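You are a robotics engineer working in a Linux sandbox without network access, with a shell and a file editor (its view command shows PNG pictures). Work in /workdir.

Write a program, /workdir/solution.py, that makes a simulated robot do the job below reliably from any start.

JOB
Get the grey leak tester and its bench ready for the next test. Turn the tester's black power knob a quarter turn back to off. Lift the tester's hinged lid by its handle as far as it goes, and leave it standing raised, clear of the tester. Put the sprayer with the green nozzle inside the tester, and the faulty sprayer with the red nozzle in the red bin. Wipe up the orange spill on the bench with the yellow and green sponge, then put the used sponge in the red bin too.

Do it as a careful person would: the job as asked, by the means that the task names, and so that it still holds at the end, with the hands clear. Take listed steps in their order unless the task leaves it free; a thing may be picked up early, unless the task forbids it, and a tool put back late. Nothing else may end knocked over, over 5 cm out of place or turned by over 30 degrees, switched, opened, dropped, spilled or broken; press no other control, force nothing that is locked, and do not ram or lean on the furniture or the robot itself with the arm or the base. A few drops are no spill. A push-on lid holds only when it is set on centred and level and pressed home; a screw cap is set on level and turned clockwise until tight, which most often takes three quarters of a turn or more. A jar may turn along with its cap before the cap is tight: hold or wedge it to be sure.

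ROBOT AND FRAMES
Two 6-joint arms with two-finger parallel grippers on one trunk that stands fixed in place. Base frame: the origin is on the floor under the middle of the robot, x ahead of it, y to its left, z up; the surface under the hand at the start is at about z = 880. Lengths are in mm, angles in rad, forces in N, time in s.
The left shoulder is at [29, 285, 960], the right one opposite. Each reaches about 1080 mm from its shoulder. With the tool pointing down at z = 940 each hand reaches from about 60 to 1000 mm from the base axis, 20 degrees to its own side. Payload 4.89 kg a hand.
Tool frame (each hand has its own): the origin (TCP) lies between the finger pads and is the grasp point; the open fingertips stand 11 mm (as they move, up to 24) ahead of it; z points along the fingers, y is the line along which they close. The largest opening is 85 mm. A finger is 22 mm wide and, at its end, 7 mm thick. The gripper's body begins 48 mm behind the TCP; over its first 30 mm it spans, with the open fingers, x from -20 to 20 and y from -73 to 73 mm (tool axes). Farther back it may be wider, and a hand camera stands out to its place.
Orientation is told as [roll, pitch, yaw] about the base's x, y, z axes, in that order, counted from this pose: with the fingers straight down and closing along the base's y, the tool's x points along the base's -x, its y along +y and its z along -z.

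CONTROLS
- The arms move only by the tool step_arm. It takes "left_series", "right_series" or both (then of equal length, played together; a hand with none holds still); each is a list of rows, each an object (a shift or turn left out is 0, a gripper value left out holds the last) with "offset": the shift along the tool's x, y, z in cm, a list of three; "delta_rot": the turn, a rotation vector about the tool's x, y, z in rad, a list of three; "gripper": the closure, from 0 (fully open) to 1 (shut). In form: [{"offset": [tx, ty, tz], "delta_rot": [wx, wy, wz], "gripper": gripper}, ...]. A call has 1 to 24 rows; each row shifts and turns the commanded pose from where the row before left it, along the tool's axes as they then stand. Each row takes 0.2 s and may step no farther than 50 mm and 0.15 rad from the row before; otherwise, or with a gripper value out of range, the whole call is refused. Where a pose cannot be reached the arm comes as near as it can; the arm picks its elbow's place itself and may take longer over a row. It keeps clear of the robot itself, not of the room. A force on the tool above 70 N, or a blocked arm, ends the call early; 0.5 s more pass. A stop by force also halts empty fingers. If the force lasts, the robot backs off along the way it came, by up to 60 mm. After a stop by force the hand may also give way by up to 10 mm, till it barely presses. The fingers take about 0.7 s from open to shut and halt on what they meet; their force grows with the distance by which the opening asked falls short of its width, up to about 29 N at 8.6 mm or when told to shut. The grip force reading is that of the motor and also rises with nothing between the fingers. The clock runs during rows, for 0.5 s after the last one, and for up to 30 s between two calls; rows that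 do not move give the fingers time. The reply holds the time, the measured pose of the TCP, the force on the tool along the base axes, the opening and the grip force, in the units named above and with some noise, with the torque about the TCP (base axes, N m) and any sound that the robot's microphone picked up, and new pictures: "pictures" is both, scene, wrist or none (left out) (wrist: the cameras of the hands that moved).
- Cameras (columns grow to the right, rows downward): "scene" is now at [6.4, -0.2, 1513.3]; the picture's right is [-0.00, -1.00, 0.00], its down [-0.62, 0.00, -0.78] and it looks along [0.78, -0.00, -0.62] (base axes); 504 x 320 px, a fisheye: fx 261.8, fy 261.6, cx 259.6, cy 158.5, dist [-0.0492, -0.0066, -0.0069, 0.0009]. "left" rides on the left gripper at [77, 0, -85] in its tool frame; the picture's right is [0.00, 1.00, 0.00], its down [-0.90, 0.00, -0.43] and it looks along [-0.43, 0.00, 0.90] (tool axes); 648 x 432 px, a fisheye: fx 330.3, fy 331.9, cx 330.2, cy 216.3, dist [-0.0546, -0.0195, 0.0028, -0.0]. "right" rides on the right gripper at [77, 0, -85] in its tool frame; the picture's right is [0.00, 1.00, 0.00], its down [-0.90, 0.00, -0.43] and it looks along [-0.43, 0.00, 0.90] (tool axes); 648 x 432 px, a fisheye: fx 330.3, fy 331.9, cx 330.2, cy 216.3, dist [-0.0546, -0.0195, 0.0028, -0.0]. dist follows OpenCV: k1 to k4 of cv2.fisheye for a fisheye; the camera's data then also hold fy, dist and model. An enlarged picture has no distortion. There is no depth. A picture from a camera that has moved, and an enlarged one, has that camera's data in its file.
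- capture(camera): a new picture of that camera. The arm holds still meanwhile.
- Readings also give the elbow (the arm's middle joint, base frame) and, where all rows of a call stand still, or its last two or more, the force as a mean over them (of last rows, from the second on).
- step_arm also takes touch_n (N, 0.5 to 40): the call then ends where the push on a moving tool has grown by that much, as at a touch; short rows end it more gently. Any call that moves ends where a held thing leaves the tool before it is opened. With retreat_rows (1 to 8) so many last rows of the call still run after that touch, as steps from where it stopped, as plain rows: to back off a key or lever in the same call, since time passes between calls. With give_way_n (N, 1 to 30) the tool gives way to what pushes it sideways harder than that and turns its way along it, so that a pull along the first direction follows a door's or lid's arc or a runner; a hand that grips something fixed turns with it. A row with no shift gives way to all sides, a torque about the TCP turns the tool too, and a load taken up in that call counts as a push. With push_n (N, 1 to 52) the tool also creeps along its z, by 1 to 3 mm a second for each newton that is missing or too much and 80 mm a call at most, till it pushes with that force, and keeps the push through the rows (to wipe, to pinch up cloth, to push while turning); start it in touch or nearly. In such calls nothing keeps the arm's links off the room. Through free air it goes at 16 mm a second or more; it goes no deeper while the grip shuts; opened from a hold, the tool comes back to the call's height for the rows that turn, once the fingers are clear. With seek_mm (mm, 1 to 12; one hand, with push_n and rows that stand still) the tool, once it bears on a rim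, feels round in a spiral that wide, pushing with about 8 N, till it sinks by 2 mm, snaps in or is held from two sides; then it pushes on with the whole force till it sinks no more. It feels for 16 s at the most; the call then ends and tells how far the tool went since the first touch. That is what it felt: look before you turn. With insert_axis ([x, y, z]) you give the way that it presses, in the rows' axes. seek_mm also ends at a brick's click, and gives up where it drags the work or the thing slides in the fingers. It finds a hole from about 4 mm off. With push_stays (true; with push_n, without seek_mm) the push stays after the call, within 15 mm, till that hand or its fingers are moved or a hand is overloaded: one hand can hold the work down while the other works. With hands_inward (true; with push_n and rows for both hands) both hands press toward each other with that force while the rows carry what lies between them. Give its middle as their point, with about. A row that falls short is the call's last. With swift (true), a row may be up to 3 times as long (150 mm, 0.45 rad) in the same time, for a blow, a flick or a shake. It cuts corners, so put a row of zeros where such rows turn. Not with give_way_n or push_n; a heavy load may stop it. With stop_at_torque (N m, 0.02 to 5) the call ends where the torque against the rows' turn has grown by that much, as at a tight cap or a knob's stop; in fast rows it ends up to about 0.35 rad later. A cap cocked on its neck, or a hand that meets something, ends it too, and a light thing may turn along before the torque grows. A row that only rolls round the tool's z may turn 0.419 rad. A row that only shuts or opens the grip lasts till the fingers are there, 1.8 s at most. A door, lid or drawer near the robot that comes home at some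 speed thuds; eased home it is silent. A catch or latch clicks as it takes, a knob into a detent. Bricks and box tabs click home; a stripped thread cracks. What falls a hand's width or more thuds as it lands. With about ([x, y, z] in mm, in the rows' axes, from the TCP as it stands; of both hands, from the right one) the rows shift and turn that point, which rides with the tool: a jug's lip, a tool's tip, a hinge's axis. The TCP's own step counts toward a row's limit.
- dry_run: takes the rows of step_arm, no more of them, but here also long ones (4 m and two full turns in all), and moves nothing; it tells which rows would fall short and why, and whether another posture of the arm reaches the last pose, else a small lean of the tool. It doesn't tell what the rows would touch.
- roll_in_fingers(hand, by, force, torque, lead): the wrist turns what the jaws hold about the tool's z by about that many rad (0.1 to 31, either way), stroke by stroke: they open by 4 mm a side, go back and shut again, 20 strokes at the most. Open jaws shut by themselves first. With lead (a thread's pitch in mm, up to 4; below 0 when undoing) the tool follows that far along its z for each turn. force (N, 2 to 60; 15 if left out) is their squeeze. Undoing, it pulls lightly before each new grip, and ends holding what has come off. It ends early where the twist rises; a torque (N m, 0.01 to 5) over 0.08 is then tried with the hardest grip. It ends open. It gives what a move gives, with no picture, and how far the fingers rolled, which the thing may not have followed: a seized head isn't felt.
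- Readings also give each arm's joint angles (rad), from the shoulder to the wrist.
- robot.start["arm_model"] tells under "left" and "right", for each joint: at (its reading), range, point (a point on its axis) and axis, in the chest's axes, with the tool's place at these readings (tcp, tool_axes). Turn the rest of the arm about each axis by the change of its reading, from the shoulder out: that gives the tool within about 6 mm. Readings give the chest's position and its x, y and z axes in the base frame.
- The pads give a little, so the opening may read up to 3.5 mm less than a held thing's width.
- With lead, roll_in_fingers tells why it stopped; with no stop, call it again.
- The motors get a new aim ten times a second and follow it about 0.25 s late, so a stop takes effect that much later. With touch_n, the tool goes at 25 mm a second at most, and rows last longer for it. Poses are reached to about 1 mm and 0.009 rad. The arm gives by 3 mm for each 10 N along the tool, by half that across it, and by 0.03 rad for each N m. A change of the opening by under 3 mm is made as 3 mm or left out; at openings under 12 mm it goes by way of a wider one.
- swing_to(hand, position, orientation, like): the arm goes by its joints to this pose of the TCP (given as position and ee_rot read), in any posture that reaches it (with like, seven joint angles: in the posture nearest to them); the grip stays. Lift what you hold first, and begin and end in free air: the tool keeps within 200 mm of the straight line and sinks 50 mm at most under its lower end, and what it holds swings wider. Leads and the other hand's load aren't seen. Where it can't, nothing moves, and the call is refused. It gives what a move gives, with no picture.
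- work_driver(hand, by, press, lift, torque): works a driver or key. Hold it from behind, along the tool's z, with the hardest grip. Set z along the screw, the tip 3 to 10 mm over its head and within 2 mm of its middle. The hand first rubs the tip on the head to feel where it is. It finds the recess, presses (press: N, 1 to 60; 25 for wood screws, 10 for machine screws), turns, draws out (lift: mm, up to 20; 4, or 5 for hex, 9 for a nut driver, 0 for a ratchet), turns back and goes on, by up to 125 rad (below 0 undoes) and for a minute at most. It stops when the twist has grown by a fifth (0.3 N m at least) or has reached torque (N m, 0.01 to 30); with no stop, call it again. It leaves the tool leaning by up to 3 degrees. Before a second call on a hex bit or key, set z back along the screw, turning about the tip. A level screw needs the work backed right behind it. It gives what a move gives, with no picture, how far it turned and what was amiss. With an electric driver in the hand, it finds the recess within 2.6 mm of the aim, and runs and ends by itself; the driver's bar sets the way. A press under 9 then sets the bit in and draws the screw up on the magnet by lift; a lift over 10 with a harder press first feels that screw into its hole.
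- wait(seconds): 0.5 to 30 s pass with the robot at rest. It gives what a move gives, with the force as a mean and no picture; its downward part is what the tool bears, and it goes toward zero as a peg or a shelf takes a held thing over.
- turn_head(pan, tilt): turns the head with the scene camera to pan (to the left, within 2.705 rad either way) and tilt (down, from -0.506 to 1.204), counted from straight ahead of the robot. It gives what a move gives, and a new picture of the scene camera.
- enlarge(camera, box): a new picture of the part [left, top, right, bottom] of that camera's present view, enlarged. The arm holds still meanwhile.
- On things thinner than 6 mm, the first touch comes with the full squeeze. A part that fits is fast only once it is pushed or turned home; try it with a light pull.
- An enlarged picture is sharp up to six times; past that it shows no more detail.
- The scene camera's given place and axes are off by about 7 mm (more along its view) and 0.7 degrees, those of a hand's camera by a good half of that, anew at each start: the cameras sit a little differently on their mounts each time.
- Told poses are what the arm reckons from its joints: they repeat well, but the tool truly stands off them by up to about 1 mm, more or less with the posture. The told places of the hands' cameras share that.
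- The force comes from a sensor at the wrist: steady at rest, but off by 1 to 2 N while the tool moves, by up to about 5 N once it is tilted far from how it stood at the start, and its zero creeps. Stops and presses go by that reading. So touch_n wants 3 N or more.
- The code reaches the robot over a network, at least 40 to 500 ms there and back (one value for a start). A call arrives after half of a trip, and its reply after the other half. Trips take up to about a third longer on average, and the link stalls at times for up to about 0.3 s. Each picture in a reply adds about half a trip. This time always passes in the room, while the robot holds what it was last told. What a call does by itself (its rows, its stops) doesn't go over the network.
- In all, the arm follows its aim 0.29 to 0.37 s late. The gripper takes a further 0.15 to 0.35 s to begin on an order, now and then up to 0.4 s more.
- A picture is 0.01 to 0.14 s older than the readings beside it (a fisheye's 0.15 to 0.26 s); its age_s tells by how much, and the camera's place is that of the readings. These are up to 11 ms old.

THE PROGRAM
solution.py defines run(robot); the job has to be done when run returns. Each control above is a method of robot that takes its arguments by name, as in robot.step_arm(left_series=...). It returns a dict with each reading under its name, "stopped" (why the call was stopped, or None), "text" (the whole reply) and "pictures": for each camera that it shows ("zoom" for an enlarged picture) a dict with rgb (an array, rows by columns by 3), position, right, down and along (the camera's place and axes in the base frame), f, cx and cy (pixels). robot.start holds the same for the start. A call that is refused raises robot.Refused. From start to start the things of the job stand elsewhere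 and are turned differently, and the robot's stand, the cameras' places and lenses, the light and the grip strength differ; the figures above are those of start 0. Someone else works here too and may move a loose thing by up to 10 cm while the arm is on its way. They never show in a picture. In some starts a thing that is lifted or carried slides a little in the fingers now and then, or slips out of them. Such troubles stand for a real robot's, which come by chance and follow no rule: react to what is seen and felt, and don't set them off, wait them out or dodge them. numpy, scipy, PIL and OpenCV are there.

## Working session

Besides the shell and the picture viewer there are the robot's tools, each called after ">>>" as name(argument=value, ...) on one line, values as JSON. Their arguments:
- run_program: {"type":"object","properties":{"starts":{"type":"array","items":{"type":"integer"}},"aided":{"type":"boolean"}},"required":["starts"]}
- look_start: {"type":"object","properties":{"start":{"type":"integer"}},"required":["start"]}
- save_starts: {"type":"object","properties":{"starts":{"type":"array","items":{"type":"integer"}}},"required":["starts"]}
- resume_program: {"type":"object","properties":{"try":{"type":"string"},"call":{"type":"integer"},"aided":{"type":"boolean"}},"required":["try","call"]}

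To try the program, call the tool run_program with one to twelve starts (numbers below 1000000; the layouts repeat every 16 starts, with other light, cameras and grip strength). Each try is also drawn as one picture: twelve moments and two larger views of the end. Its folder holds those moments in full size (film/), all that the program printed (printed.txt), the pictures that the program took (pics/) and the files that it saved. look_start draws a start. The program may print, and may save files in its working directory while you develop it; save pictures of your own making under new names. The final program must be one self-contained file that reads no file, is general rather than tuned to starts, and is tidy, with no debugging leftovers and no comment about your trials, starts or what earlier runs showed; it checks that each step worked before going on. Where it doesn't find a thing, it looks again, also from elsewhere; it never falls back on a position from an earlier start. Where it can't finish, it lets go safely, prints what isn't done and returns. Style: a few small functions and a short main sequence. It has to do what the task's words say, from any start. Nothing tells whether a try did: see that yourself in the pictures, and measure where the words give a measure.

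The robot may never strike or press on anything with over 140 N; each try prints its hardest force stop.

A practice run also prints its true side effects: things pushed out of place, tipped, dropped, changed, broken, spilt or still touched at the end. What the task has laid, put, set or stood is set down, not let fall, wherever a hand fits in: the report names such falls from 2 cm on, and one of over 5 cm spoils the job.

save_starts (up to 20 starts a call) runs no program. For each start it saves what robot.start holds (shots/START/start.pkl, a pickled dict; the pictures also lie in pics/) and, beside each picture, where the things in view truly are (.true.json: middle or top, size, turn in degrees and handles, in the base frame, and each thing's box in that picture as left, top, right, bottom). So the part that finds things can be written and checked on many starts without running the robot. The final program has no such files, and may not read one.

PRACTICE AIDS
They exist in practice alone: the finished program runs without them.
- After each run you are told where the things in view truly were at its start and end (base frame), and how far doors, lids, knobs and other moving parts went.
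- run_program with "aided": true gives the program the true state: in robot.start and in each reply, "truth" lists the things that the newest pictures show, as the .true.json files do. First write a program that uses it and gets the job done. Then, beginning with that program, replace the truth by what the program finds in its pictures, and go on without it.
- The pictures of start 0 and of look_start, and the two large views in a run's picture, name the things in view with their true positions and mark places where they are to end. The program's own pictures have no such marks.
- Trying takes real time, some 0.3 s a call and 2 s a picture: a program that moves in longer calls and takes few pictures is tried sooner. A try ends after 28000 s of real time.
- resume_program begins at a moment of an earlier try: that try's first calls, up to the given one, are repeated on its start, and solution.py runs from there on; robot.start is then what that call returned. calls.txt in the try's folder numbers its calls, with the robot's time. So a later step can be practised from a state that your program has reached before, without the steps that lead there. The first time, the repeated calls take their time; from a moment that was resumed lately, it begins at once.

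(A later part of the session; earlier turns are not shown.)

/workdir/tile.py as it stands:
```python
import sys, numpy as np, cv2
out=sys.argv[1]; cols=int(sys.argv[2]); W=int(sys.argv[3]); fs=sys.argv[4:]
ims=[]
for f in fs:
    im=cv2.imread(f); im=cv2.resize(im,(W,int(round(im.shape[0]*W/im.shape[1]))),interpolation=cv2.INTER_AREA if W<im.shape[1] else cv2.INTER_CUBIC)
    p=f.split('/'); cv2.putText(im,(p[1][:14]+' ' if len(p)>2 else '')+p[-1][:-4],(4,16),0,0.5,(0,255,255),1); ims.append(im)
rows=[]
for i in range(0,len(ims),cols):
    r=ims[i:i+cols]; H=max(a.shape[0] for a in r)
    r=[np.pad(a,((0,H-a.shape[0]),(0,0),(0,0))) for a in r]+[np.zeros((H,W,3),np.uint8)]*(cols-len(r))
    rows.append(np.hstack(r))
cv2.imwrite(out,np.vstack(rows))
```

>>> run_program(starts=[34,37,43,35,33,44])

```text
start 34: the program ran to its end; ended at 374 s after 169 calls; force stops 0; side effects: none; picture: runs/019_start34/film.png
truly, at the start (base frame, mm): tester power switch middle [498.0, 385.0, 944.0], turned to 90.0 degrees (shut 0.0, open 90.0); tester lid middle [655.0, 270.0, 1109.0], turned to -0.0 degrees (shut 0.0, open 100.0); green tipped sprayer middle [346.0, 111.0, 891.0], turned -95.0 degrees; tester chamber top [658.0, 270.0, 932.0], turned -90.0 degrees; red tipped sprayer middle [289.0, 375.0, 891.0], turned -90.0 degrees; red reject bin top [735.0, -100.0, 883.0], turned -90.0 degrees; sponge middle [504.0, -344.0, 896.0]
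truly, at the end (base frame, mm): tester power switch middle [498.0, 385.0, 944.0], turned to 0.0 degrees (shut 0.0, open 90.0); tester lid middle [791.0, 270.0, 1233.0], turned to 100.0 degrees (shut 0.0, open 100.0); green tipped sprayer middle [685.0, 275.0, 943.0], turned -125.0 degrees; tester chamber top [658.0, 270.0, 932.0], turned -90.0 degrees; red tipped sprayer middle [736.0, -98.0, 895.0], turned 173.0 degrees; red reject bin top [735.0, -100.0, 883.0], turned -90.0 degrees; sponge middle [768.0, -110.0, 900.0]
truly, parts that move: tester power switch turns from 0 (shut) to 90 (open) degrees: 90 at the start, 0 to 90 on the way, 0 at the end; tester lid turns from 0 (shut) to 100 (open) degrees: -0 at the start, -0 to 100 on the way, 100 at the end; test button slides from 0 (shut) to 4 (open) mm: -0 at the start, -0 to -0 on the way, -0 at the end; sprayer trigger turns from 0 (shut) to 20 (open) degrees: -0 at the start, -0 to -0 on the way, -0 at the end; sprayer trigger turns from 0 (shut) to 20 (open) degrees: -0 at the start, -0 to -0 on the way, -0 at the end; sprayer trigger turns from 0 (shut) to 20 (open) degrees: -0 at the start, -0 to -0 on the way, -0 at the end; top drawer slides from 0 (shut) to 420 (open) mm: 0 at the start, 0 to 0 on the way, 0 at the end; middle drawer slides from 0 (shut) to 420 (open) mm: 0 at the start, 0 to 0 on the way, 0 at the end
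 [0.87] [498.2, 310.0, 880.0, -0.5, 1.0]
knob ['heard: click', 'stopped in row 5 (left hand): the torque grew by the amount asked; the commanded pose is now the measured one'] [1.4 0.3 1.5]
match power knob 75.0 [0.87] [496.6, 382.7, 880.0, -89.8, 1.0]
lid 78 [-6.4  1.6 -0.3] 12.0
push [-3.2 -0.8 -1.8] None
stop 3.1500971304415315 [ 0.  -1.5 -1.3] stopped in row 6 (left hand): the force on the tool changed by as much as was asked; the commanded pose now lies on the row's line, as far along as the tool got
match sprayer with the green nozzle 650 [0.6, 0.47] [395.8, 40.7, 880.0, 159.5, -1.0]
match sprayer with the green nozzle 112.5 [0.72] [403.7, 43.2, 880.0, 167.8, -1.0]
match sprayer with the green nozzle 112.5 [0.47] [535.7, 178.4, 880.0, 39.5, 1.0]
match sprayer with the green nozzle 650 [0.66, 0.52, 0.49] [355.4, 49.3, 880.0, -4.9, 1.0]
match sprayer with the green nozzle 112.5 [0.94, 0.69] [356.8, 50.4, 880.0, -4.4, 1.0]
match sprayer with the green nozzle 112.5 [0.93] [356.5, 53.6, 880.0, -3.3, 1.0]
down [0. 0. 0.] None
grip 30.4 35.2 152.1
lower [ 0.3 -0.3  3.3] [-0.3 -0.7  1.1] [ 0.04 -0.05  0.01] 29.9
shows green [-66.] [652.5]
calibrate right [-1.39  1.15  1.1 ] [-0.58  0.57  0.03  0.03]
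match red bin 650 [0.98] [739.6, -98.5, 880.0, 0.5, 1.0]
match red bin 285.0 [0.98] [740.9, -96.3, 880.0, 0.0, 1.0]
match sprayer with the red nozzle 650 [0.54] [303.3, 316.8, 880.0, -1.1, 1.0]
match sprayer with the red nozzle 112.5 [0.83, 0.52] [303.8, 320.6, 880.0, 0.4, 1.0]
match sprayer with the red nozzle 112.5 [0.94, 0.67] [304.0, 321.3, 880.0, 0.2, 1.0]
down [0. 0. 0.] None
grip 30.7 34.7 226.0
bin below 0.94 [735.  -99.7 880.    0.    1. ]
bin below 0.95 [735.8 -99.7 880.    0.    1. ]
lower [-0.7 -0.8 -2.7] [-0.5  0.1  0.1] [-0.01  0.01  0.01] 30.4
bin below 0.97 [736.7 -99.7 880.    0.    1. ]
shows pale [-34.] [2612.25]
spill [(5814, array([ 383., -172.,  880.]))]
match sponge 650 [0.99, 0.84] [504.6, -341.9, 880.0, 9.5, 1.0]
match sponge 135.0 [0.96] [507.4, -343.0, 880.0, 9.5, 1.0]
match sponge 135.0 [0.98] [503.8, -344.2, 880.0, 10.0, 1.0]
down [0. 0. 0.] None
grip 32.0 12.5 298.1
press [382.5 -76.4 920. ] [-0.9 -0.3  3.9]
wiped [400.04803493 -77.08442504 920.        ] [-0.8 -1.9  4.1]
spill []
bin below 0.95 [ 736.7 -101.4  880.    -0.     1. ]
lower [ 0.1 -0.6  7.5] [-0.8  0.1  1.4] [-0.03 -0.09  0.  ] 32.0
lower [-0.4 -0.6  5.1] [-0.5 -0.1  3.6] [-0.02 -0.11 -0.01] 32.5
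bin below 0.97 [734.1 -98.  880.   -0.    1. ]
shows sponge [-58.] [6426.0]

start 37: the program ran to its end; ended at 274 s after 137 calls; force stops 1, the hardest at 70 N; side effects: sponge was laid on the spill, not wiped over it; picture: runs/019_start37/film.png
truly, at the start (base frame, mm): tester power switch middle [598.0, 385.0, 944.0], turned to 90.0 degrees (shut 0.0, open 90.0); tester lid middle [755.0, 270.0, 1109.0], turned to -0.0 degrees (shut 0.0, open 100.0); green tipped sprayer middle [446.0, 111.0, 891.0], turned -95.0 degrees; red tipped sprayer middle [389.0, 375.0, 891.0], turned -90.0 degrees; red reject bin top [835.0, -100.0, 883.0], turned -90.0 degrees; sponge middle [654.0, -51.0, 896.0]
truly, at the end (base frame, mm): tester power switch middle [598.0, 385.0, 944.0], turned to 0.5 degrees (shut 0.0, open 90.0); tester lid middle [891.0, 270.0, 1233.0], turned to 100.0 degrees (shut 0.0, open 100.0); green tipped sprayer middle [451.0, 111.0, 891.0], turned -96.0 degrees; red tipped sprayer middle [389.0, 375.0, 891.0], turned -90.0 degrees; red reject bin top [835.0, -100.0, 883.0], turned -90.0 degrees; sponge middle [654.0, -51.0, 896.0]
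truly, parts that move: tester power switch turns from 0 (shut) to 90 (open) degrees: 90 at the start, 0.5 to 90 on the way, 0.5 at the end; tester lid turns from 0 (shut) to 100 (open) degrees: -0 at the start, -0 to 100 on the way, 100 at the end; sprayer trigger turns from 0 (shut) to 20 (open) degrees: -0 at the start, -0 to -0 on the way, -0 at the end; sprayer trigger turns from 0 (shut) to 20 (open) degrees: -0 at the start, -0 to -0 on the way, -0 at the end; test button slides from 0 (shut) to 4 (open) mm: -0 at the start, -0 to -0 on the way, -0 at the end; top drawer slides from 0 (shut) to 420 (open) mm: 0 at the start, 0 to 0 on the way, 0 at the end; sprayer trigger turns from 0 (shut) to 20 (open) degrees: -0 at the start, -0 to -0 on the way, -0 at the end; sprayer trigger turns from 0 (shut) to 20 (open) degrees: -0 at the start, -0 to -0 on the way, -0 at the end
 0.3 -0.3 11.4] stopped in row 13 (left hand): the force on the tool changed by as much as was asked; the commanded pose now lies on the row's line, as far along as the tool got
match sprayer with the green nozzle 112.5 [0.86] [465.6, 51.6, 880.0, -4.4, 1.0]
down [ 0.1 -0.5 11.2] stopped in row 13 (left hand): the force on the tool changed by as much as was asked; the commanded pose now lies on the row's line, as far along as the tool got
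match sprayer with the green nozzle 112.5 [0.86] [466.7, 50.9, 880.0, -4.4, 1.0]
down [ 0.3  0.3 11.2] stopped in row 13 (left hand): the force on the tool changed by as much as was asked; the commanded pose now lies on the row's line, as far along as the tool got
match sprayer with the green nozzle 112.5 [0.86] [467.5, 51.1, 880.0, -4.4, 1.0]
down [ 0.5  0.2 11.4] stopped in row 13 (left hand): the force on the tool changed by as much as was asked; the commanded pose now lies on the row's line, as far along as the tool got
match sprayer with the green nozzle 112.5 [0.86] [468.3, 51.1, 880.0, -4.4, 1.0]
down [ 0.2 -0.3 11. ] stopped in row 13 (left hand): the force on the tool changed by as much as was asked; the commanded pose now lies on the row's line, as far along as the tool got
match sprayer with the green nozzle 112.5 [0.87] [468.8, 50.8, 880.0, -4.4, 1.0]
down [ 0.5  0.1 11.8] stopped in row 13 (left hand): the force on the tool changed by as much as was asked; the commanded pose now lies on the row's line, as far along as the tool got
match sprayer with the green nozzle 112.5 [0.86] [469.3, 51.3, 880.0, -4.9, 1.0]
down [ 0.4 -0.6 11.3] stopped in row 13 (left hand): the force on the tool changed by as much as was asked; the commanded pose now lies on the row's line, as far along as the tool got
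match sprayer with the green nozzle 112.5 [0.86] [469.3, 50.5, 880.0, -4.4, 1.0]
down [ 0.1  0.2 11.5] stopped in row 13 (left hand): the force on the tool changed by as much as was asked; the commanded pose now lies on the row's line, as far along as the tool got
match sprayer with the green nozzle 112.5 [0.86] [469.4, 50.7, 880.0, -4.4, 1.0]
down [ 0.  -0.4 11.5] stopped in row 13 (left hand): the force on the tool changed by as much as was asked; the commanded pose now lies on the row's line, as far along as the tool got
Stopped: the sprayer with the green nozzle could not be taken. Not done: putting the green sprayer in the tester, putting the red sprayer in the bin, wiping up the spill, putting the sponge in the bin.

start 43: the program ran to its end; ended at 390 s after 211 calls; force stops 0; side effects: sponge on the floor; sponge was dropped, not set down; sponge was let fall 119 cm into its place; picture: runs/019_start43/film.png
truly, at the start (base frame, mm): tester power switch middle [698.0, 385.0, 944.0], turned to 90.0 degrees (shut 0.0, open 90.0); tester lid middle [855.0, 270.0, 1109.0], turned to -0.0 degrees (shut 0.0, open 100.0); green tipped sprayer middle [546.0, 111.0, 891.0], turned -95.0 degrees; red tipped sprayer middle [489.0, 375.0, 891.0], turned -90.0 degrees; red reject bin top [935.0, -100.0, 883.0], turned -90.0 degrees; sponge middle [676.0, -265.0, 896.0]
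truly, at the end (base frame, mm): tester power switch middle [698.0, 385.0, 944.0], turned to 0.0 degrees (shut 0.0, open 90.0); tester lid middle [991.0, 270.0, 1233.0], turned to 100.0 degrees (shut 0.0, open 100.0); green tipped sprayer middle [882.0, 274.0, 943.0], turned -123.0 degrees; tester chamber top [858.0, 270.0, 932.0], turned -90.0 degrees; red tipped sprayer middle [934.0, -96.0, 895.0], turned 175.0 degrees; red reject bin top [933.0, -100.0, 883.0], turned -90.0 degrees; sponge middle [389.0, -697.0, 16.0]
truly, parts that move: tester power switch turns from 0 (shut) to 90 (open) degrees: 90 at the start, -0 to 90 on the way, 0 at the end; tester lid turns from 0 (shut) to 100 (open) degrees: -0 at the start, -0 to 100 on the way, 100 at the end; sprayer trigger turns from 0 (shut) to 20 (open) degrees: -0 at the start, -0 to -0 on the way, -0 at the end; sprayer trigger turns from 0 (shut) to 20 (open) degrees: -0 at the start, -0 to -0 on the way, -0 at the end; test button slides from 0 (shut) to 4 (open) mm: -0 at the start, -0 to -0 on the way, -0 at the end; top drawer slides from 0 (shut) to 420 (open) mm: 0 at the start, 0 to 0 on the way, 0 at the end; sprayer trigger turns from 0 (shut) to 20 (open) degrees: -0 at the start, -0 to -0 on the way, -0 at the end; middle drawer slides from 0 (shut) to 420 (open) mm: 0 at the start, 0 to 0 on the way, 0 at the end
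, 315.8, 880.0, -1.1, 1.0]
match sprayer with the red nozzle 112.5 [0.83] [506.5, 319.0, 880.0, 1.1, 1.0]
match sprayer with the red nozzle 112.5 [0.93, 0.67] [505.6, 320.5, 880.0, -0.4, 1.0]
down [0. 0. 0.] None
grip 30.8 27.9 181.4
bin below 0.95 [ 935.  -102.5  880.    -0.     1. ]
lower [-1.3 -1.  -2.7] [ 0.7 -0.6  0.2] [0.11 0.1  0.02] 30.4
bin below 0.98 [ 935.  -101.6  880.    -0.     1. ]
shows pale [-35.] [2594.25]
spill [(5865, array([ 580., -172.,  880.]))]
match sponge 650 [0.95, 0.87, 0.87] [666.6, -267.0, 880.0, 0.0, 1.0]
match sponge 135.0 [0.97] [671.9, -266.0, 880.0, 5.1, 1.0]
match sponge 135.0 [0.99] [674.0, -265.8, 880.0, 4.4, 1.0]
down [0. 0. 0.] None
grip 33.2 11.5 241.2
press [580.  -77.2 917.6] [-0.1 -0.8  4. ]
wiped [597.26241135 -77.5035461  917.6       ] [ 0.1 -2.5  3.7]
spill []
bin below 0.96 [ 935.8 -102.5  880.    -0.     1. ]
lower [0.4 0.7 6.4] [0.3 0.4 2.7] [0.04 0.02 0.03] 32.4
lower [-0.2 -0.   3. ] [0.7 0.3 4.2] [0.07 0.08 0.06] 32.8
bin below 0.96 [ 9.333e+02 -1.033e+02  8.800e+02 -5.000e-01  1.000e+00]
shows sponge [] []
match sponge 650 [0.89, 0.88] [830.6, 602.2, 880.0, 56.5, 1.0]
match sponge 135.0 [0.86, 0.66] [843.7, 620.5, 880.0, 57.8, 1.0]
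match sponge 135.0 [0.7] [371.5, 531.5, 880.0, 79.1, 1.0]
match sponge 650 [] []
match sponge 650 [] []
match sponge 650 [0.89, 0.88] [485.5, 594.3, 880.0, 87.8, 1.0]
match sponge 135.0 [0.67] [492.0, 653.9, 880.0, 61.1, 1.0]
match sponge 135.0 [0.92, 0.91] [968.6, -614.6, 880.0, 3.3, 1.0]
match sponge 135.0 [] []
match sponge 650 [0.88, 0.85] [361.3, 533.5, 880.0, 80.0, 1.0]
match sponge 135.0 [0.69] [372.4, 533.0, 880.0, 79.1, 1.0]
match sponge 135.0 [0.86] [840.8, 615.0, 880.0, 56.5, 1.0]
match sponge 650 [] []
match sponge 650 [] []
match sponge 650 [0.88] [882.2, -515.0, 880.0, 4.7, 1.0]
match sponge 135.0 [0.91, 0.91] [882.8, -515.6, 880.0, 8.0, 1.0]
match sponge 135.0 [] []
match sponge 650 [0.89, 0.87] [829.0, 600.7, 880.0, 57.6, 1.0]
match sponge 135.0 [0.86, 0.69] [846.7, 625.9, 880.0, 57.8, 1.0]
SHORT right [846.72218624 625.89040728 961.        ] [ 682.3  364.4 1238.5] time: 382.7
left_position: [460.9, 358.1, 1581.4]
left_ee_rot: [0.768, -1.327, -0.606]
left_wrist_force: [-2.0, -1.7, 0.3]
left_ft_torque: [0.05, 0.04, 0.1]
left_grip_width: 37.2
left_finger_force: 0.0
left_joint angles: [-0.194, -0.524, 0.0, 1.569, 2.44, 1.553, -0.175]
left_elbow: [-146.8, 372.1, 1
Stopped: the right arm did not get through (it fell short). Not done: putting the sponge in the bin.

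start 35: the program ran to its end; ended at 333 s after 179 calls; force stops 0; side effects: sponge is still touched; picture: runs/019_start35/film.png
truly, at the start (base frame, mm): tester power switch middle [698.0, 335.0, 944.0], turned to 90.0 degrees (shut 0.0, open 90.0); tester lid middle [855.0, 220.0, 1109.0], turned to -0.0 degrees (shut 0.0, open 100.0); green tipped sprayer middle [546.0, 61.0, 891.0], turned -95.0 degrees; red tipped sprayer middle [489.0, 325.0, 891.0], turned -90.0 degrees; red reject bin top [935.0, -150.0, 883.0], turned -90.0 degrees; sponge middle [720.0, -178.0, 896.0]
truly, at the end (base frame, mm): tester power switch middle [698.0, 335.0, 944.0], turned to -0.0 degrees (shut 0.0, open 90.0); tester lid middle [991.0, 220.0, 1233.0], turned to 100.0 degrees (shut 0.0, open 100.0); green tipped sprayer middle [885.0, 226.0, 943.0], turned -126.0 degrees; tester chamber top [858.0, 220.0, 932.0], turned -90.0 degrees; red tipped sprayer middle [935.0, -148.0, 895.0], turned 174.0 degrees; red reject bin top [934.0, -150.0, 883.0], turned -90.0 degrees; sponge middle [474.0, -372.0, 1574.0]
truly, parts that move: tester power switch turns from 0 (shut) to 90 (open) degrees: 90 at the start, -0 to 90 on the way, -0 at the end; tester lid turns from 0 (shut) to 100 (open) degrees: -0 at the start, -0 to 100 on the way, 100 at the end; sprayer trigger turns from 0 (shut) to 20 (open) degrees: -0 at the start, -0 to -0 on the way, -0 at the end; sprayer trigger turns from 0 (shut) to 20 (open) degrees: -0 at the start, -0 to -0 on the way, -0 at the end; test button slides from 0 (shut) to 4 (open) mm: -0 at the start, -0 to -0 on the way, -0 at the end; top drawer slides from 0 (shut) to 420 (open) mm: 0 at the start, 0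 to 0 on the way, 0 at the end; sprayer trigger turns from 0 (shut) to 20 (open) degrees: -0 at the start, -0 to -0 on the way, -0 at the end; middle drawer slides from 0 (shut) to 420 (open) mm: 0 at the start, 0 to 0 on the way, 0 at the end
]
lid 62 [-7.8  2.2 -2. ] 12.0
push [-5.1  0.4  1. ] None
stop 2.0826629294753443 [-2.2 -0.2  0.2] stopped in row 7 (left hand): the force on the tool changed by as much as was asked; the commanded pose now lies on the row's line, as far along as the tool got
match sprayer with the green nozzle 650 [0.57, 0.37, 0.14] [594.2, -10.2, 880.0, 158.4, -1.0]
match sprayer with the green nozzle 112.5 [0.93] [557.5, 0.2, 880.0, -4.0, 1.0]
match sprayer with the green nozzle 112.5 [0.93] [556.8, 2.8, 880.0, -3.8, 1.0]
down [0. 0. 0.] None
grip 30.4 38.5 121.2
lower [ 0.4 -1.2  9.4] [-0.2  0.6  1.3] [ 0.1  -0.08  0.01] 29.1
lower [ 0.4 -1.3  9.1] [-0.2  0.7  0.4] [ 0.02 -0.02  0.02] 29.1
shows green [-65.] [677.25]
calibrate right [-0.17 -2.03 -2.81] [ 0.33 -0.33 -0.02 -0.01]
match red bin 650 [0.99] [932.2, -155.8, 880.0, -0.5, 1.0]
match red bin 285.0 [0.99] [931.1, -154.3, 880.0, 0.0, 1.0]
match sprayer with the red nozzle 650 [0.68] [504.5, 262.3, 880.0, 2.5, 1.0]
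match sprayer with the red nozzle 112.5 [0.86] [505.3, 267.2, 880.0, 0.0, 1.0]
match sprayer with the red nozzle 112.5 [0.94, 0.67] [505.7, 270.5, 880.0, -0.4, 1.0]
down [0. 0. 0.] None
grip 30.7 39.2 183.5
bin below 0.96 [ 934.5 -151.7  880.     0.     1. ]
lower [-1.  -0.2 -2.9] [-0.8 -0.2 -0.1] [ 0.06 -0.11  0.02] 30.4
bin below 0.97 [ 9.354e+02 -1.517e+02  8.800e+02 -5.000e-01  1.000e+00]
shows pale [-34.] [2598.75]
spill [(5816, array([ 580., -224.,  880.]))]
match sponge 650 [0.97, 0.77, 0.74] [713.6, -182.1, 880.0, -1.1, 1.0]
match sponge 135.0 [0.97] [717.8, -180.1, 880.0, -2.7, 1.0]
match sponge 135.0 [0.98] [718.5, -178.2, 880.0, -1.1, 1.0]
down [0. 0. 0.] None
grip 32.3 11.8 243.0
press [ 580.6 -128.4  918.1] [-0.8 -0.2  3.4]
wiped [ 596.99375    -128.62708333  918.1       ] [-0.3 -1.8  3.4]
spill []
bin below 0.95 [ 9.362e+02 -1.517e+02  8.800e+02 -5.000e-01  1.000e+00]
lower [0.  0.6 6.4] [-0.6  0.5  1.4] [ 0.01 -0.08 -0.01] 32.0
lower [0.1 0.6 3.4] [-0.4  1.2  2.9] [-0.02 -0.1  -0.01] 32.0
bin below 0.96 [ 9.362e+02 -1.526e+02  8.800e+02 -5.000e-01  1.000e+00]
shows sponge [] []
match sponge 650 [0.75, 0.73] [371.2, 516.3, 880.0, 78.9, 1.0]
match sponge 135.0 [0.71] [373.3, 518.7, 880.0, 78.9, 1.0]
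match sponge 135.0 [0.76] [823.1, 565.1, 880.0, 54.4, 1.0]
match sponge 650 [] []
match sponge 650 [] []
match sponge 650 [0.87] [481.0, 568.2, 880.0, 90.0, 1.0]
match sponge 135.0 [0.7] [494.5, 569.1, 880.0, 84.2, 1.0]
Stopped: the sponge was not found. Not done: putting the sponge in the bin.

start 33: the program ran to its end; ended at 368 s after 164 calls; force stops 0; side effects: none; picture: runs/019_start33/film.png
truly, at the start (base frame, mm): tester power switch middle [648.0, 385.0, 944.0], turned to 90.0 degrees (shut 0.0, open 90.0); tester lid middle [805.0, 270.0, 1109.0], turned to -0.0 degrees (shut 0.0, open 100.0); green tipped sprayer middle [496.0, 111.0, 891.0], turned -95.0 degrees; red tipped sprayer middle [439.0, 375.0, 891.0], turned -90.0 degrees; red reject bin top [885.0, -100.0, 883.0], turned -90.0 degrees; sponge middle [465.0, -360.0, 896.0]
truly, at the end (base frame, mm): tester power switch middle [648.0, 385.0, 944.0], turned to -0.0 degrees (shut 0.0, open 90.0); tester lid middle [941.0, 270.0, 1233.0], turned to 100.0 degrees (shut 0.0, open 100.0); green tipped sprayer middle [833.0, 277.0, 943.0], turned -124.0 degrees; tester chamber top [807.0, 270.0, 932.0], turned -90.0 degrees; red tipped sprayer middle [884.0, -98.0, 895.0], turned 174.0 degrees; red reject bin top [884.0, -100.0, 883.0], turned -90.0 degrees; sponge middle [919.0, -108.0, 900.0]
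truly, parts that move: tester power switch turns from 0 (shut) to 90 (open) degrees: 90 at the start, -0 to 90 on the way, -0 at the end; tester lid turns from 0 (shut) to 100 (open) degrees: -0 at the start, -0 to 100 on the way, 100 at the end; sprayer trigger turns from 0 (shut) to 20 (open) degrees: -0 at the start, -0 to -0 on the way, -0 at the end; sprayer trigger turns from 0 (shut) to 20 (open) degrees: -0 at the start, -0 to -0 on the way, -0 at the end; test button slides from 0 (shut) to 4 (open) mm: -0 at the start, -0 to -0 on the way, -0 at the end; top drawer slides from 0 (shut) to 420 (open) mm: 0 at the start, 0 to 0 on the way, 0 at the end; sprayer trigger turns from 0 (shut) to 20 (open) degrees: -0 at the start, -0 to -0 on the way, -0 at the end; middle drawer slides from 0 (shut) to 420 (open) mm: 0 at the start, 0 to 0 on the way, 0 at the end
0, -2.2, 1.0]
match tester 210.0 [0.91] [655.7, 310.2, 880.0, -1.1, 1.0]
calibrate left [0.41 0.68 4.64] [ 0.68 -0.68 -0.04 -0.05]
match tester 210.0 [0.84] [647.4, 310.5, 880.0, 0.0, 1.0]
knob ['head pan, tilt: [0.026, 0.405]', 'stopped in row 5 (left hand): the torque grew by the amount asked; the commanded pose is now the measured one'] [2.2 1.9 1.3]
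match power knob 75.0 [0.9] [647.7, 382.9, 880.0, 88.9, 1.0]
lid 66 [-8.4  1.  -0.8] 12.0
push [-6.3  1.8 -1.4] None
stop 1.5440420084869215 [-2.9  1.8 -0.1] stopped in row 7 (left hand): the force on the tool changed by as much as was asked; the commanded pose now lies on the row's line, as far along as the tool got
match sprayer with the green nozzle 650 [0.9, 0.54] [508.4, 54.4, 880.0, -4.0, 1.0]
match sprayer with the green nozzle 112.5 [0.94] [509.0, 55.9, 880.0, -4.5, 1.0]
match sprayer with the green nozzle 112.5 [0.93] [506.1, 53.7, 880.0, -3.3, 1.0]
down [0. 0. 0.] None
grip 30.8 31.5 141.6
lower [-0.  -0.1  0.1] [0.5 0.2 1.6] [-0.02  0.01  0.02] 30.8
shows green [-65.] [688.5]
calibrate right [-1.53  3.2   8.55] [ 0.26 -0.26 -0.   -0.03]
match red bin 650 [0.99] [882.9, -107.0, 880.0, 0.0, 1.0]
match red bin 285.0 [0.99] [882.8, -106.4, 880.0, -0.5, 1.0]
match sprayer with the red nozzle 650 [0.67] [455.4, 311.0, 880.0, -0.2, 1.0]
match sprayer with the red nozzle 112.5 [0.83] [456.1, 314.7, 880.0, 0.0, 1.0]
match sprayer with the red nozzle 112.5 [0.93, 0.69] [454.1, 320.9, 880.0, -0.9, 1.0]
match sprayer with the red nozzle 112.5 [0.93, 0.67] [453.8, 320.6, 880.0, 0.2, 1.0]
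down [0. 0. 0.] None
grip 30.8 32.0 217.8
bin below 0.94 [ 889.6 -102.2  880.    -0.     1. ]
bin below 0.94 [ 884.5 -102.2  880.    -0.     1. ]
lower [-0.5 -0.8 -2.2] [ 0.4  0.9 -0.1] [-0.11  0.06  0.01] 30.4
bin below 0.97 [ 886.2 -100.5  880.    -0.     1. ]
shows pale [-32.] [2481.75]
spill [(5881, array([ 531., -174.,  880.]))]
match sponge 650 [0.99, 0.84, 0.63] [461.5, -362.3, 880.0, 59.5, 1.0]
match sponge 135.0 [0.96] [464.1, -362.6, 880.0, 57.8, 1.0]
match sponge 135.0 [0.98] [464.2, -360.5, 880.0, 58.9, 1.0]
down [0. 0. 0.] None
grip 33.6 11.7 291.4
press [530.7 -78.1 917.7] [ 0.2 -0.4  3.3]
wiped [547.6466877  -78.75394322 917.7       ] [-0.1 -1.7  3.5]
spill []
bin below 0.95 [ 886.2 -101.3  880.    -0.     1. ]
lower [0.4 1.  4.9] [-0.2  0.4  2.1] [ 0.03 -0.01  0.01] 33.2
lower [-0.3  0.4  2.7] [0.4 0.6 2.9] [0.04 0.03 0.01] 33.2
bin below 0.97 [ 886.2 -101.3  880.    -0.     1. ]
shows sponge [-62.] [6630.75]

start 44: the program ran to its end; ended at 323 s after 164 calls; force stops 0; side effects: none; picture: runs/019_start44/film.png
truly, at the start (base frame, mm): tester power switch middle [648.0, 285.0, 944.0], turned to 90.0 degrees (shut 0.0, open 90.0); tester lid middle [805.0, 170.0, 1109.0], turned to -0.0 degrees (shut 0.0, open 100.0); green tipped sprayer middle [496.0, 11.0, 891.0], turned -95.0 degrees; red tipped sprayer middle [439.0, 275.0, 891.0], turned -90.0 degrees; red reject bin top [885.0, -200.0, 883.0], turned -90.0 degrees; sponge middle [765.0, -441.0, 896.0]
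truly, at the end (base frame, mm): tester power switch middle [648.0, 285.0, 944.0], turned to 0.0 degrees (shut 0.0, open 90.0); tester lid middle [941.0, 170.0, 1233.0], turned to 100.0 degrees (shut 0.0, open 100.0); green tipped sprayer middle [836.0, 177.0, 943.0], turned -124.0 degrees; tester chamber top [808.0, 170.0, 932.0], turned -90.0 degrees; red tipped sprayer middle [880.0, -196.0, 895.0], turned 175.0 degrees; red reject bin top [881.0, -198.0, 883.0], turned -89.0 degrees; sponge middle [912.0, -207.0, 900.0]
truly, parts that move: tester power switch turns from 0 (shut) to 90 (open) degrees: 90 at the start, -0 to 90 on the way, 0 at the end; tester lid turns from 0 (shut) to 100 (open) degrees: -0 at the start, -0 to 100 on the way, 100 at the end; sprayer trigger turns from 0 (shut) to 20 (open) degrees: -0 at the start, -0 to -0 on the way, -0 at the end; sprayer trigger turns from 0 (shut) to 20 (open) degrees: -0 at the start, -0 to -0 on the way, -0 at the end; sprayer trigger turns from 0 (shut) to 20 (open) degrees: -0 at the start, -0 to -0 on the way, -0 at the end; test button slides from 0 (shut) to 4 (open) mm: -0 at the start, -0 to -0 on the way, -0 at the end; top drawer slides from 0 (shut) to 420 (open) mm: 0 at the start, 0 to 0 on the way, 0 at the end; middle drawer slides from 0 (shut) to 420 (open) mm: 0 at the start, 0 to 0 on the way, 0 at the end
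80.0, 0.0, 1.0]
match tester 210.0 [0.92] [657.3, 210.5, 880.0, 0.5, 1.0]
calibrate left [2.74 2.64 2.58] [-1.03  1.01  0.07  0.06]
match tester 210.0 [0.87] [650.5, 210.2, 880.0, 0.0, 1.0]
knob ['head pan, tilt: [0.178, 0.846]', 'stopped in row 5 (left hand): the torque grew by the amount asked; the commanded pose is now the measured one'] [ 2.5 -0.2  2.4]
match power knob 75.0 [0.89] [647.9, 282.9, 880.0, 89.6, 1.0]
lid 64 [-8.3 -1.4 -1.8] 12.0
push [-3.4 -1.6 -1.8] None
stop 4.611706688969142 [-1.6 -1.5 -0.9] stopped in row 7 (left hand): the force on the tool changed by as much as was asked; the commanded pose now lies on the row's line, as far along as the tool got
match sprayer with the green nozzle 650 [0.92, 0.49, 0.16] [511.7, -44.8, 880.0, -4.5, 1.0]
match sprayer with the green nozzle 112.5 [0.93] [513.2, -44.2, 880.0, -4.5, 1.0]
match sprayer with the green nozzle 112.5 [0.93] [508.5, -47.0, 880.0, -2.7, 1.0]
down [0. 0. 0.] None
grip 30.8 43.2 123.1
lower [ 1.  -0.2  0.6] [-0.5 -0.4  0.9] [ 0.07 -0.11  0.02] 30.8
shows green [-63.] [726.75]
calibrate right [ 1.27 -0.3   2.08] [ 0.33 -0.33 -0.02 -0.02]
match red bin 650 [0.99] [885.8, -198.7, 880.0, 0.0, 1.0]
match red bin 285.0 [0.99] [886.0, -198.9, 880.0, 0.0, 1.0]
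match sprayer with the red nozzle 650 [0.6, 0.51] [453.7, 221.0, 880.0, -1.6, 1.0]
match sprayer with the red nozzle 112.5 [0.87] [455.9, 223.5, 880.0, 1.1, 1.0]
match sprayer with the red nozzle 112.5 [0.94, 0.68] [453.6, 220.2, 880.0, -0.4, 1.0]
down [0. 0. 0.] None
grip 30.4 42.7 185.7
bin below 0.96 [ 883.4 -201.5  880.     0.     1. ]
lower [-1.4 -0.4 -2.8] [0.  0.4 0.3] [-0.06  0.01  0.  ] 30.4
bin below 0.97 [ 880.  -199.8  880.     1.1    1. ]
shows pale [-34.] [2619.0]
spill [(5877, array([ 531., -271.,  880.]))]
match sponge 650 [0.87, 0.87, 0.86, 0.83] [821.1, -664.7, 880.0, -88.0, 1.0]
match sponge 135.0 [] []
match sponge 135.0 [0.92] [785.2, -436.5, 880.0, -51.1, 1.0]
match sponge 135.0 [0.97] [765.3, -441.3, 880.0, 27.8, 1.0]
match sponge 135.0 [0.98] [764.7, -441.3, 880.0, 28.9, 1.0]
down [0. 0. 0.] None
grip 32.9 11.8 253.2
press [ 530.9 -175.9  919.3] [-0.4  0.3  3.3]
wiped [ 548.30338733 -176.30191458  919.3       ] [ 0.5 -1.9  3.8]
spill []
bin below 0.95 [ 881.7 -199.8  880.     1.1    1. ]
lower [0.3 0.3 5.6] [0.8 0.7 2.2] [-0.03  0.15  0.01] 32.4
lower [-0.1  0.4  3.3] [0.1 0.6 3.2] [-0.03  0.01  0.  ] 32.4
bin below 0.96 [ 8.800e+02 -1.989e+02  8.800e+02  5.000e-01  1.000e+00]
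shows sponge [-60.] [6383.25]
```

```bash
cd /workdir && head -14 runs/019_start37/printed.txt | cut -c1-250; P=runs/019_start37/pics; ls $P | grep png | head -22 | tr '\n' ' '; python tile.py v/b.png 3 640 $(ls $P/*.png | sed -n 8,16p); Q=runs/019_start35/pics; R=runs/019_start43/pics; ls $Q | grep png | tail -18 | tr '\n' ' '; ls $R | grep png | tail -34 | tr '\n' ' '
```

```text
match tester 650 [0.77] [605.0, 305.9, 880.0, -0.5, 1.0]
match tester 210.0 [0.89] [605.3, 307.6, 880.0, 0.0, 1.0]
calibrate left [ 1.01  4.7  13.92] [ 0.21 -0.21 -0.   -0.03]
match tester 210.0 [0.85] [603.4, 301.1, 880.0, -0.5, 1.0]
SHORT left [597.37451992 376.1977587  968.50092459] [591.1 391.3 967.8] time: 49.9
left_position: [591.1, 391.3, 967.8]
left_ee_rot: [-0.391, -0.073, 1.515]
left_wrist_force: [-23.1, 43.4, 2.6]
left_ft_torque: [1.15, 1.21, 0.25]
left_grip_width: 17.6
left_finger_force: 42.6
left_joint angles: [-0.215, 0.028, 0.0, 2.178, 2.601, 1.534, 1.292]
left_elbow: [72.9, 415.9, 138
knob ['stops so far: 1, the hardest at 70 N', 'stopped in row 5 (left hand): the force on the tool passed its limit at 70 N (the readings are from after the stop); the commanded pose is now the measured one'] [-2.7  4.1  1.8]
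000_left.png 000_right.png 000_scene.png 002_left.png 004_right.png 009_left.png 012_zoom.png 016_left.png 019_left.png 023_left.png 027_zoom.png 044_zoom.png 071_left.png 073_zoom.png 077_zoom.png 086_zoom.png 096_zoom.png 105_zoom.png 115_zoom.png 124_zoom.png 133_zoom.png 143_zoom.png 139_right.png 141_right.png 145_right.png 148_zoom.png 152_right.png 155_zoom.png 158_zoom.png 176_zoom.png 179_right.png 189_right.png 191_right.png 196_right.png 198_zoom.png 200_zoom.png 203_right.png 206_right.png 210_right.png 212_zoom.png 110_right.png 112_zoom.png 117_zoom.png 128_right.png 137_right.png 139_right.png 143_right.png 146_zoom.png 150_right.png 153_zoom.png 156_zoom.png 174_zoom.png 177_right.png 187_right.png 189_right.png 194_right.png 196_zoom.png 198_zoom.png 201_right.png 204_right.png 208_right.png 210_zoom.png 212_zoom.png 215_zoom.png 219_right.png 221_zoom.png 223_zoom.png 226_right.png 229_right.png 232_right.png 235_zoom.png 238_zoom.png 241_right.png 243_zoom.png 
```

View /workdir/v/b.png

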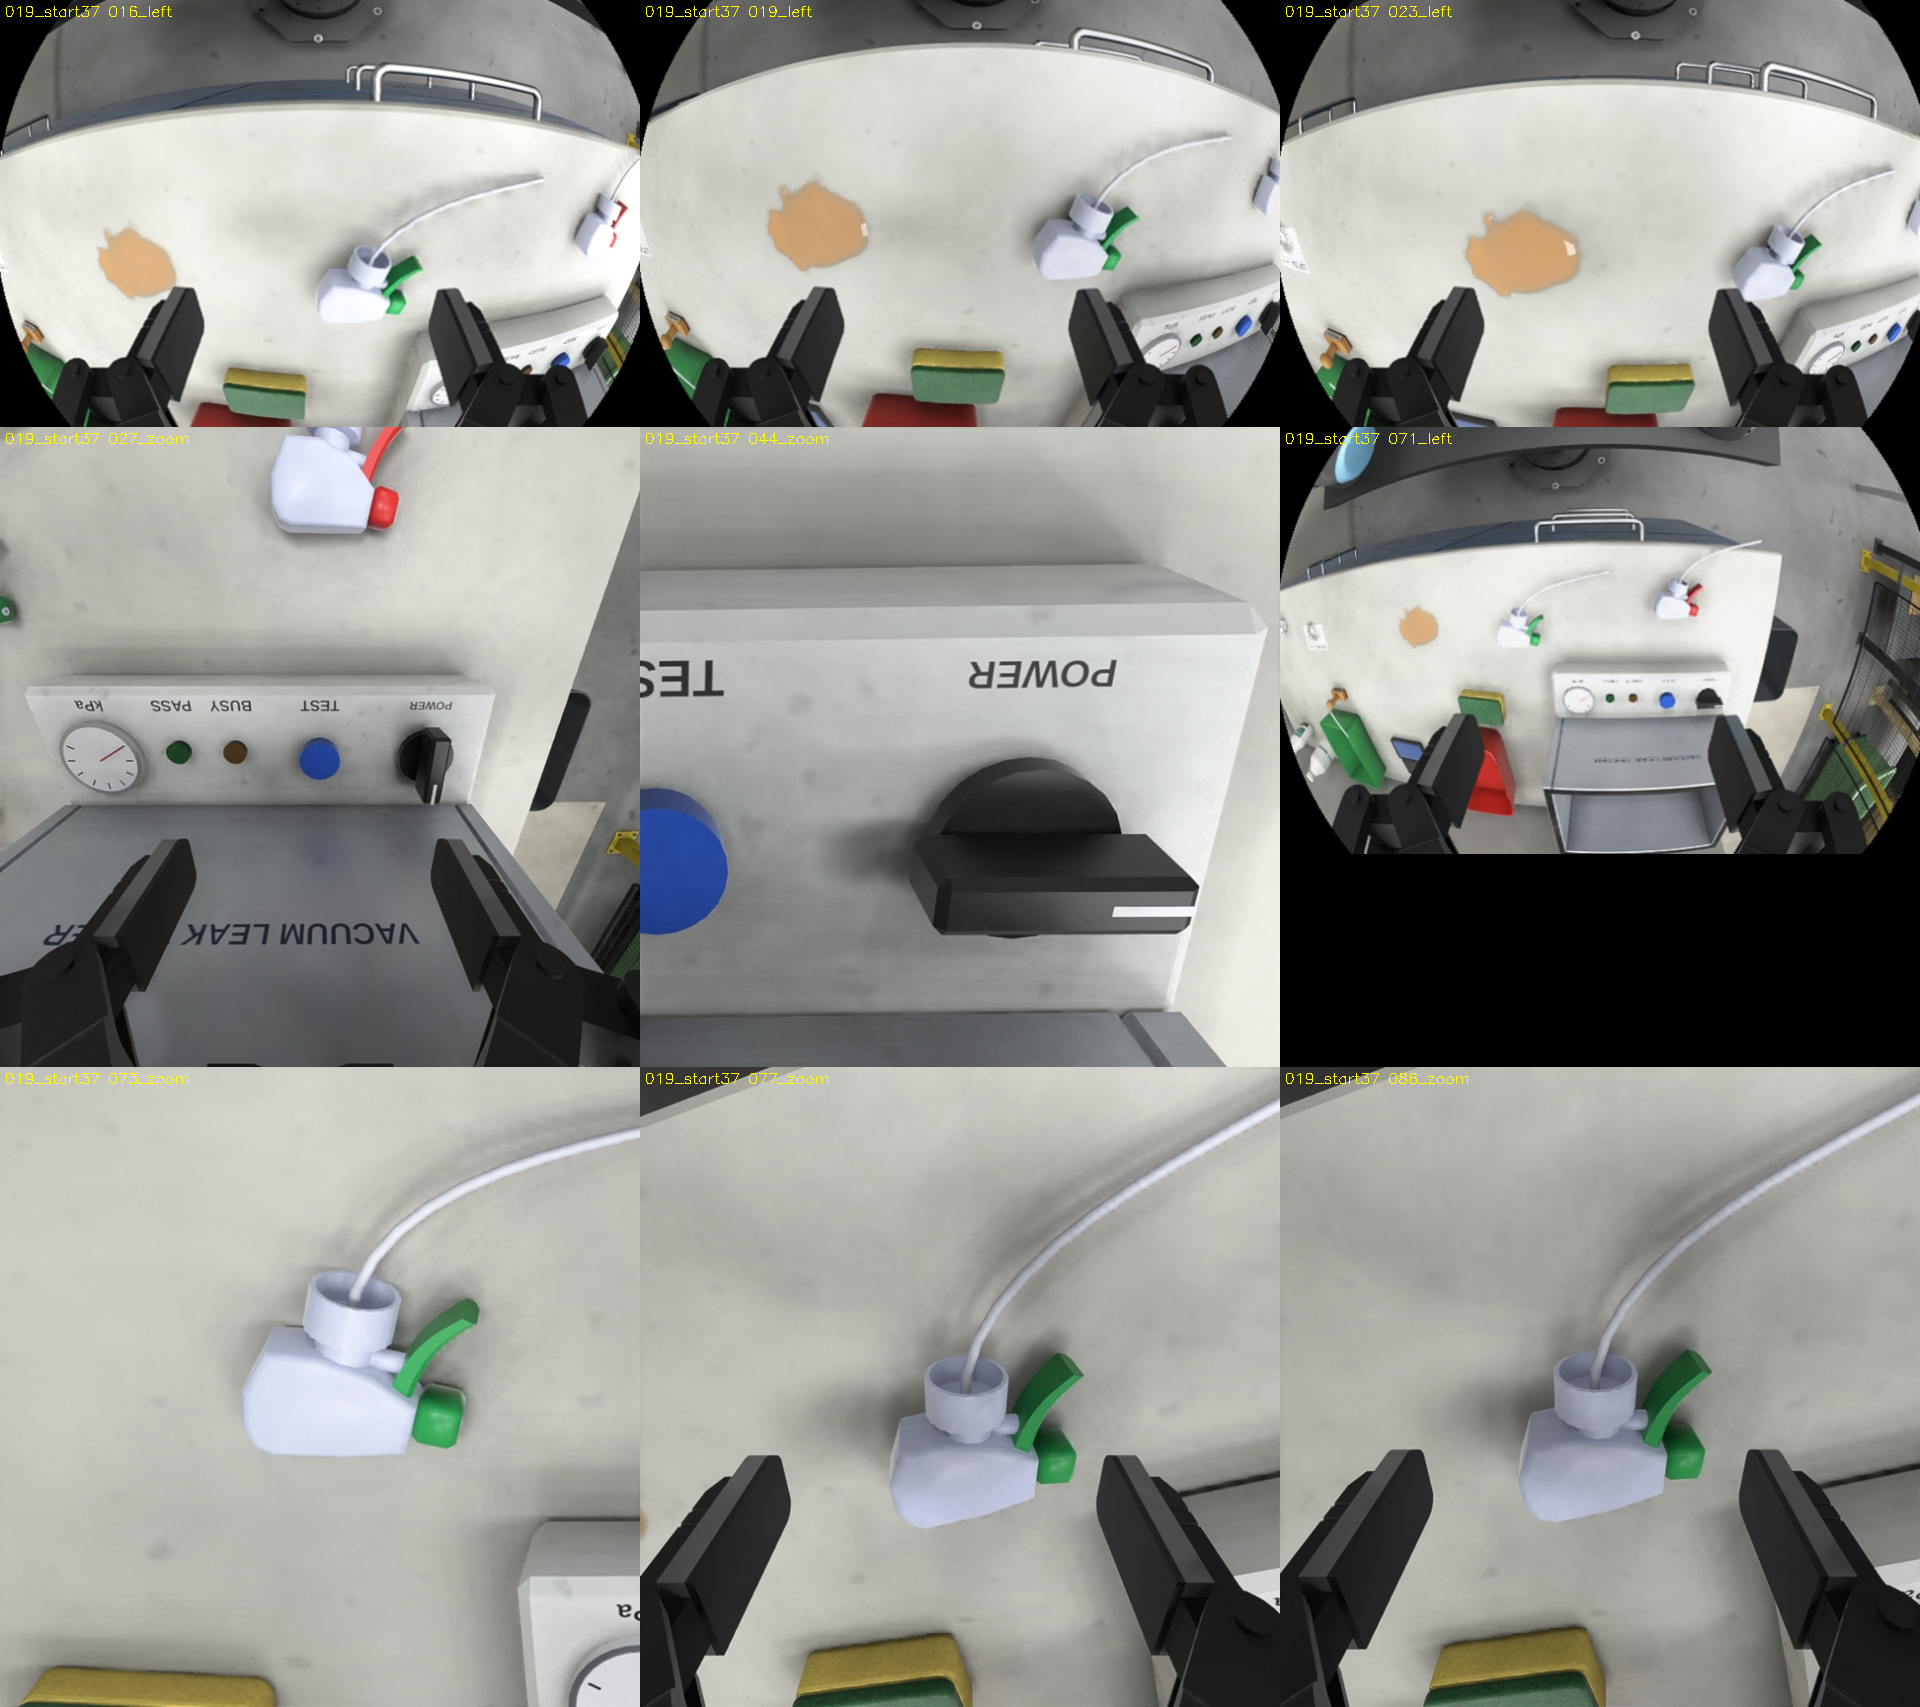

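```bash
cd /workdir && Q=runs/019_start35/pics; R=runs/019_start43/pics; python tile.py v/b.png 3 640 $Q/179_right.png $Q/189_right.png $Q/191_right.png $R/177_right.png $R/187_right.png $R/189_right.png $R/194_right.png $R/210_zoom.png $R/221_zoom.png; grep -n "" runs/019_start35/calls.txt | sed -n 145,165p | cut -c1-200
```

```text
145:145 283.2 s step_arm
146:146 284.3 s wait
147:147 284.5 s capture
148:148 290.2 s step_arm
149:149 291.8 s step_arm
150:150 293.3 s step_arm
151:151 294.8 s step_arm
152:152 297.2 s step_arm
153:153 299.0 s step_arm
154:154 300.1 s step_arm
155:155 301.3 s wait
156:156 301.4 s capture
157:157 302.6 s wait
158:158 302.8 s capture
159:159 303.8 s step_arm
160:160 308.4 s step_arm
161:161 309.5 s wait
162:162 309.6 s capture
163:163 311.1 s wait
164:164 311.2 s enlarge
165:165 312.5 s wait
```

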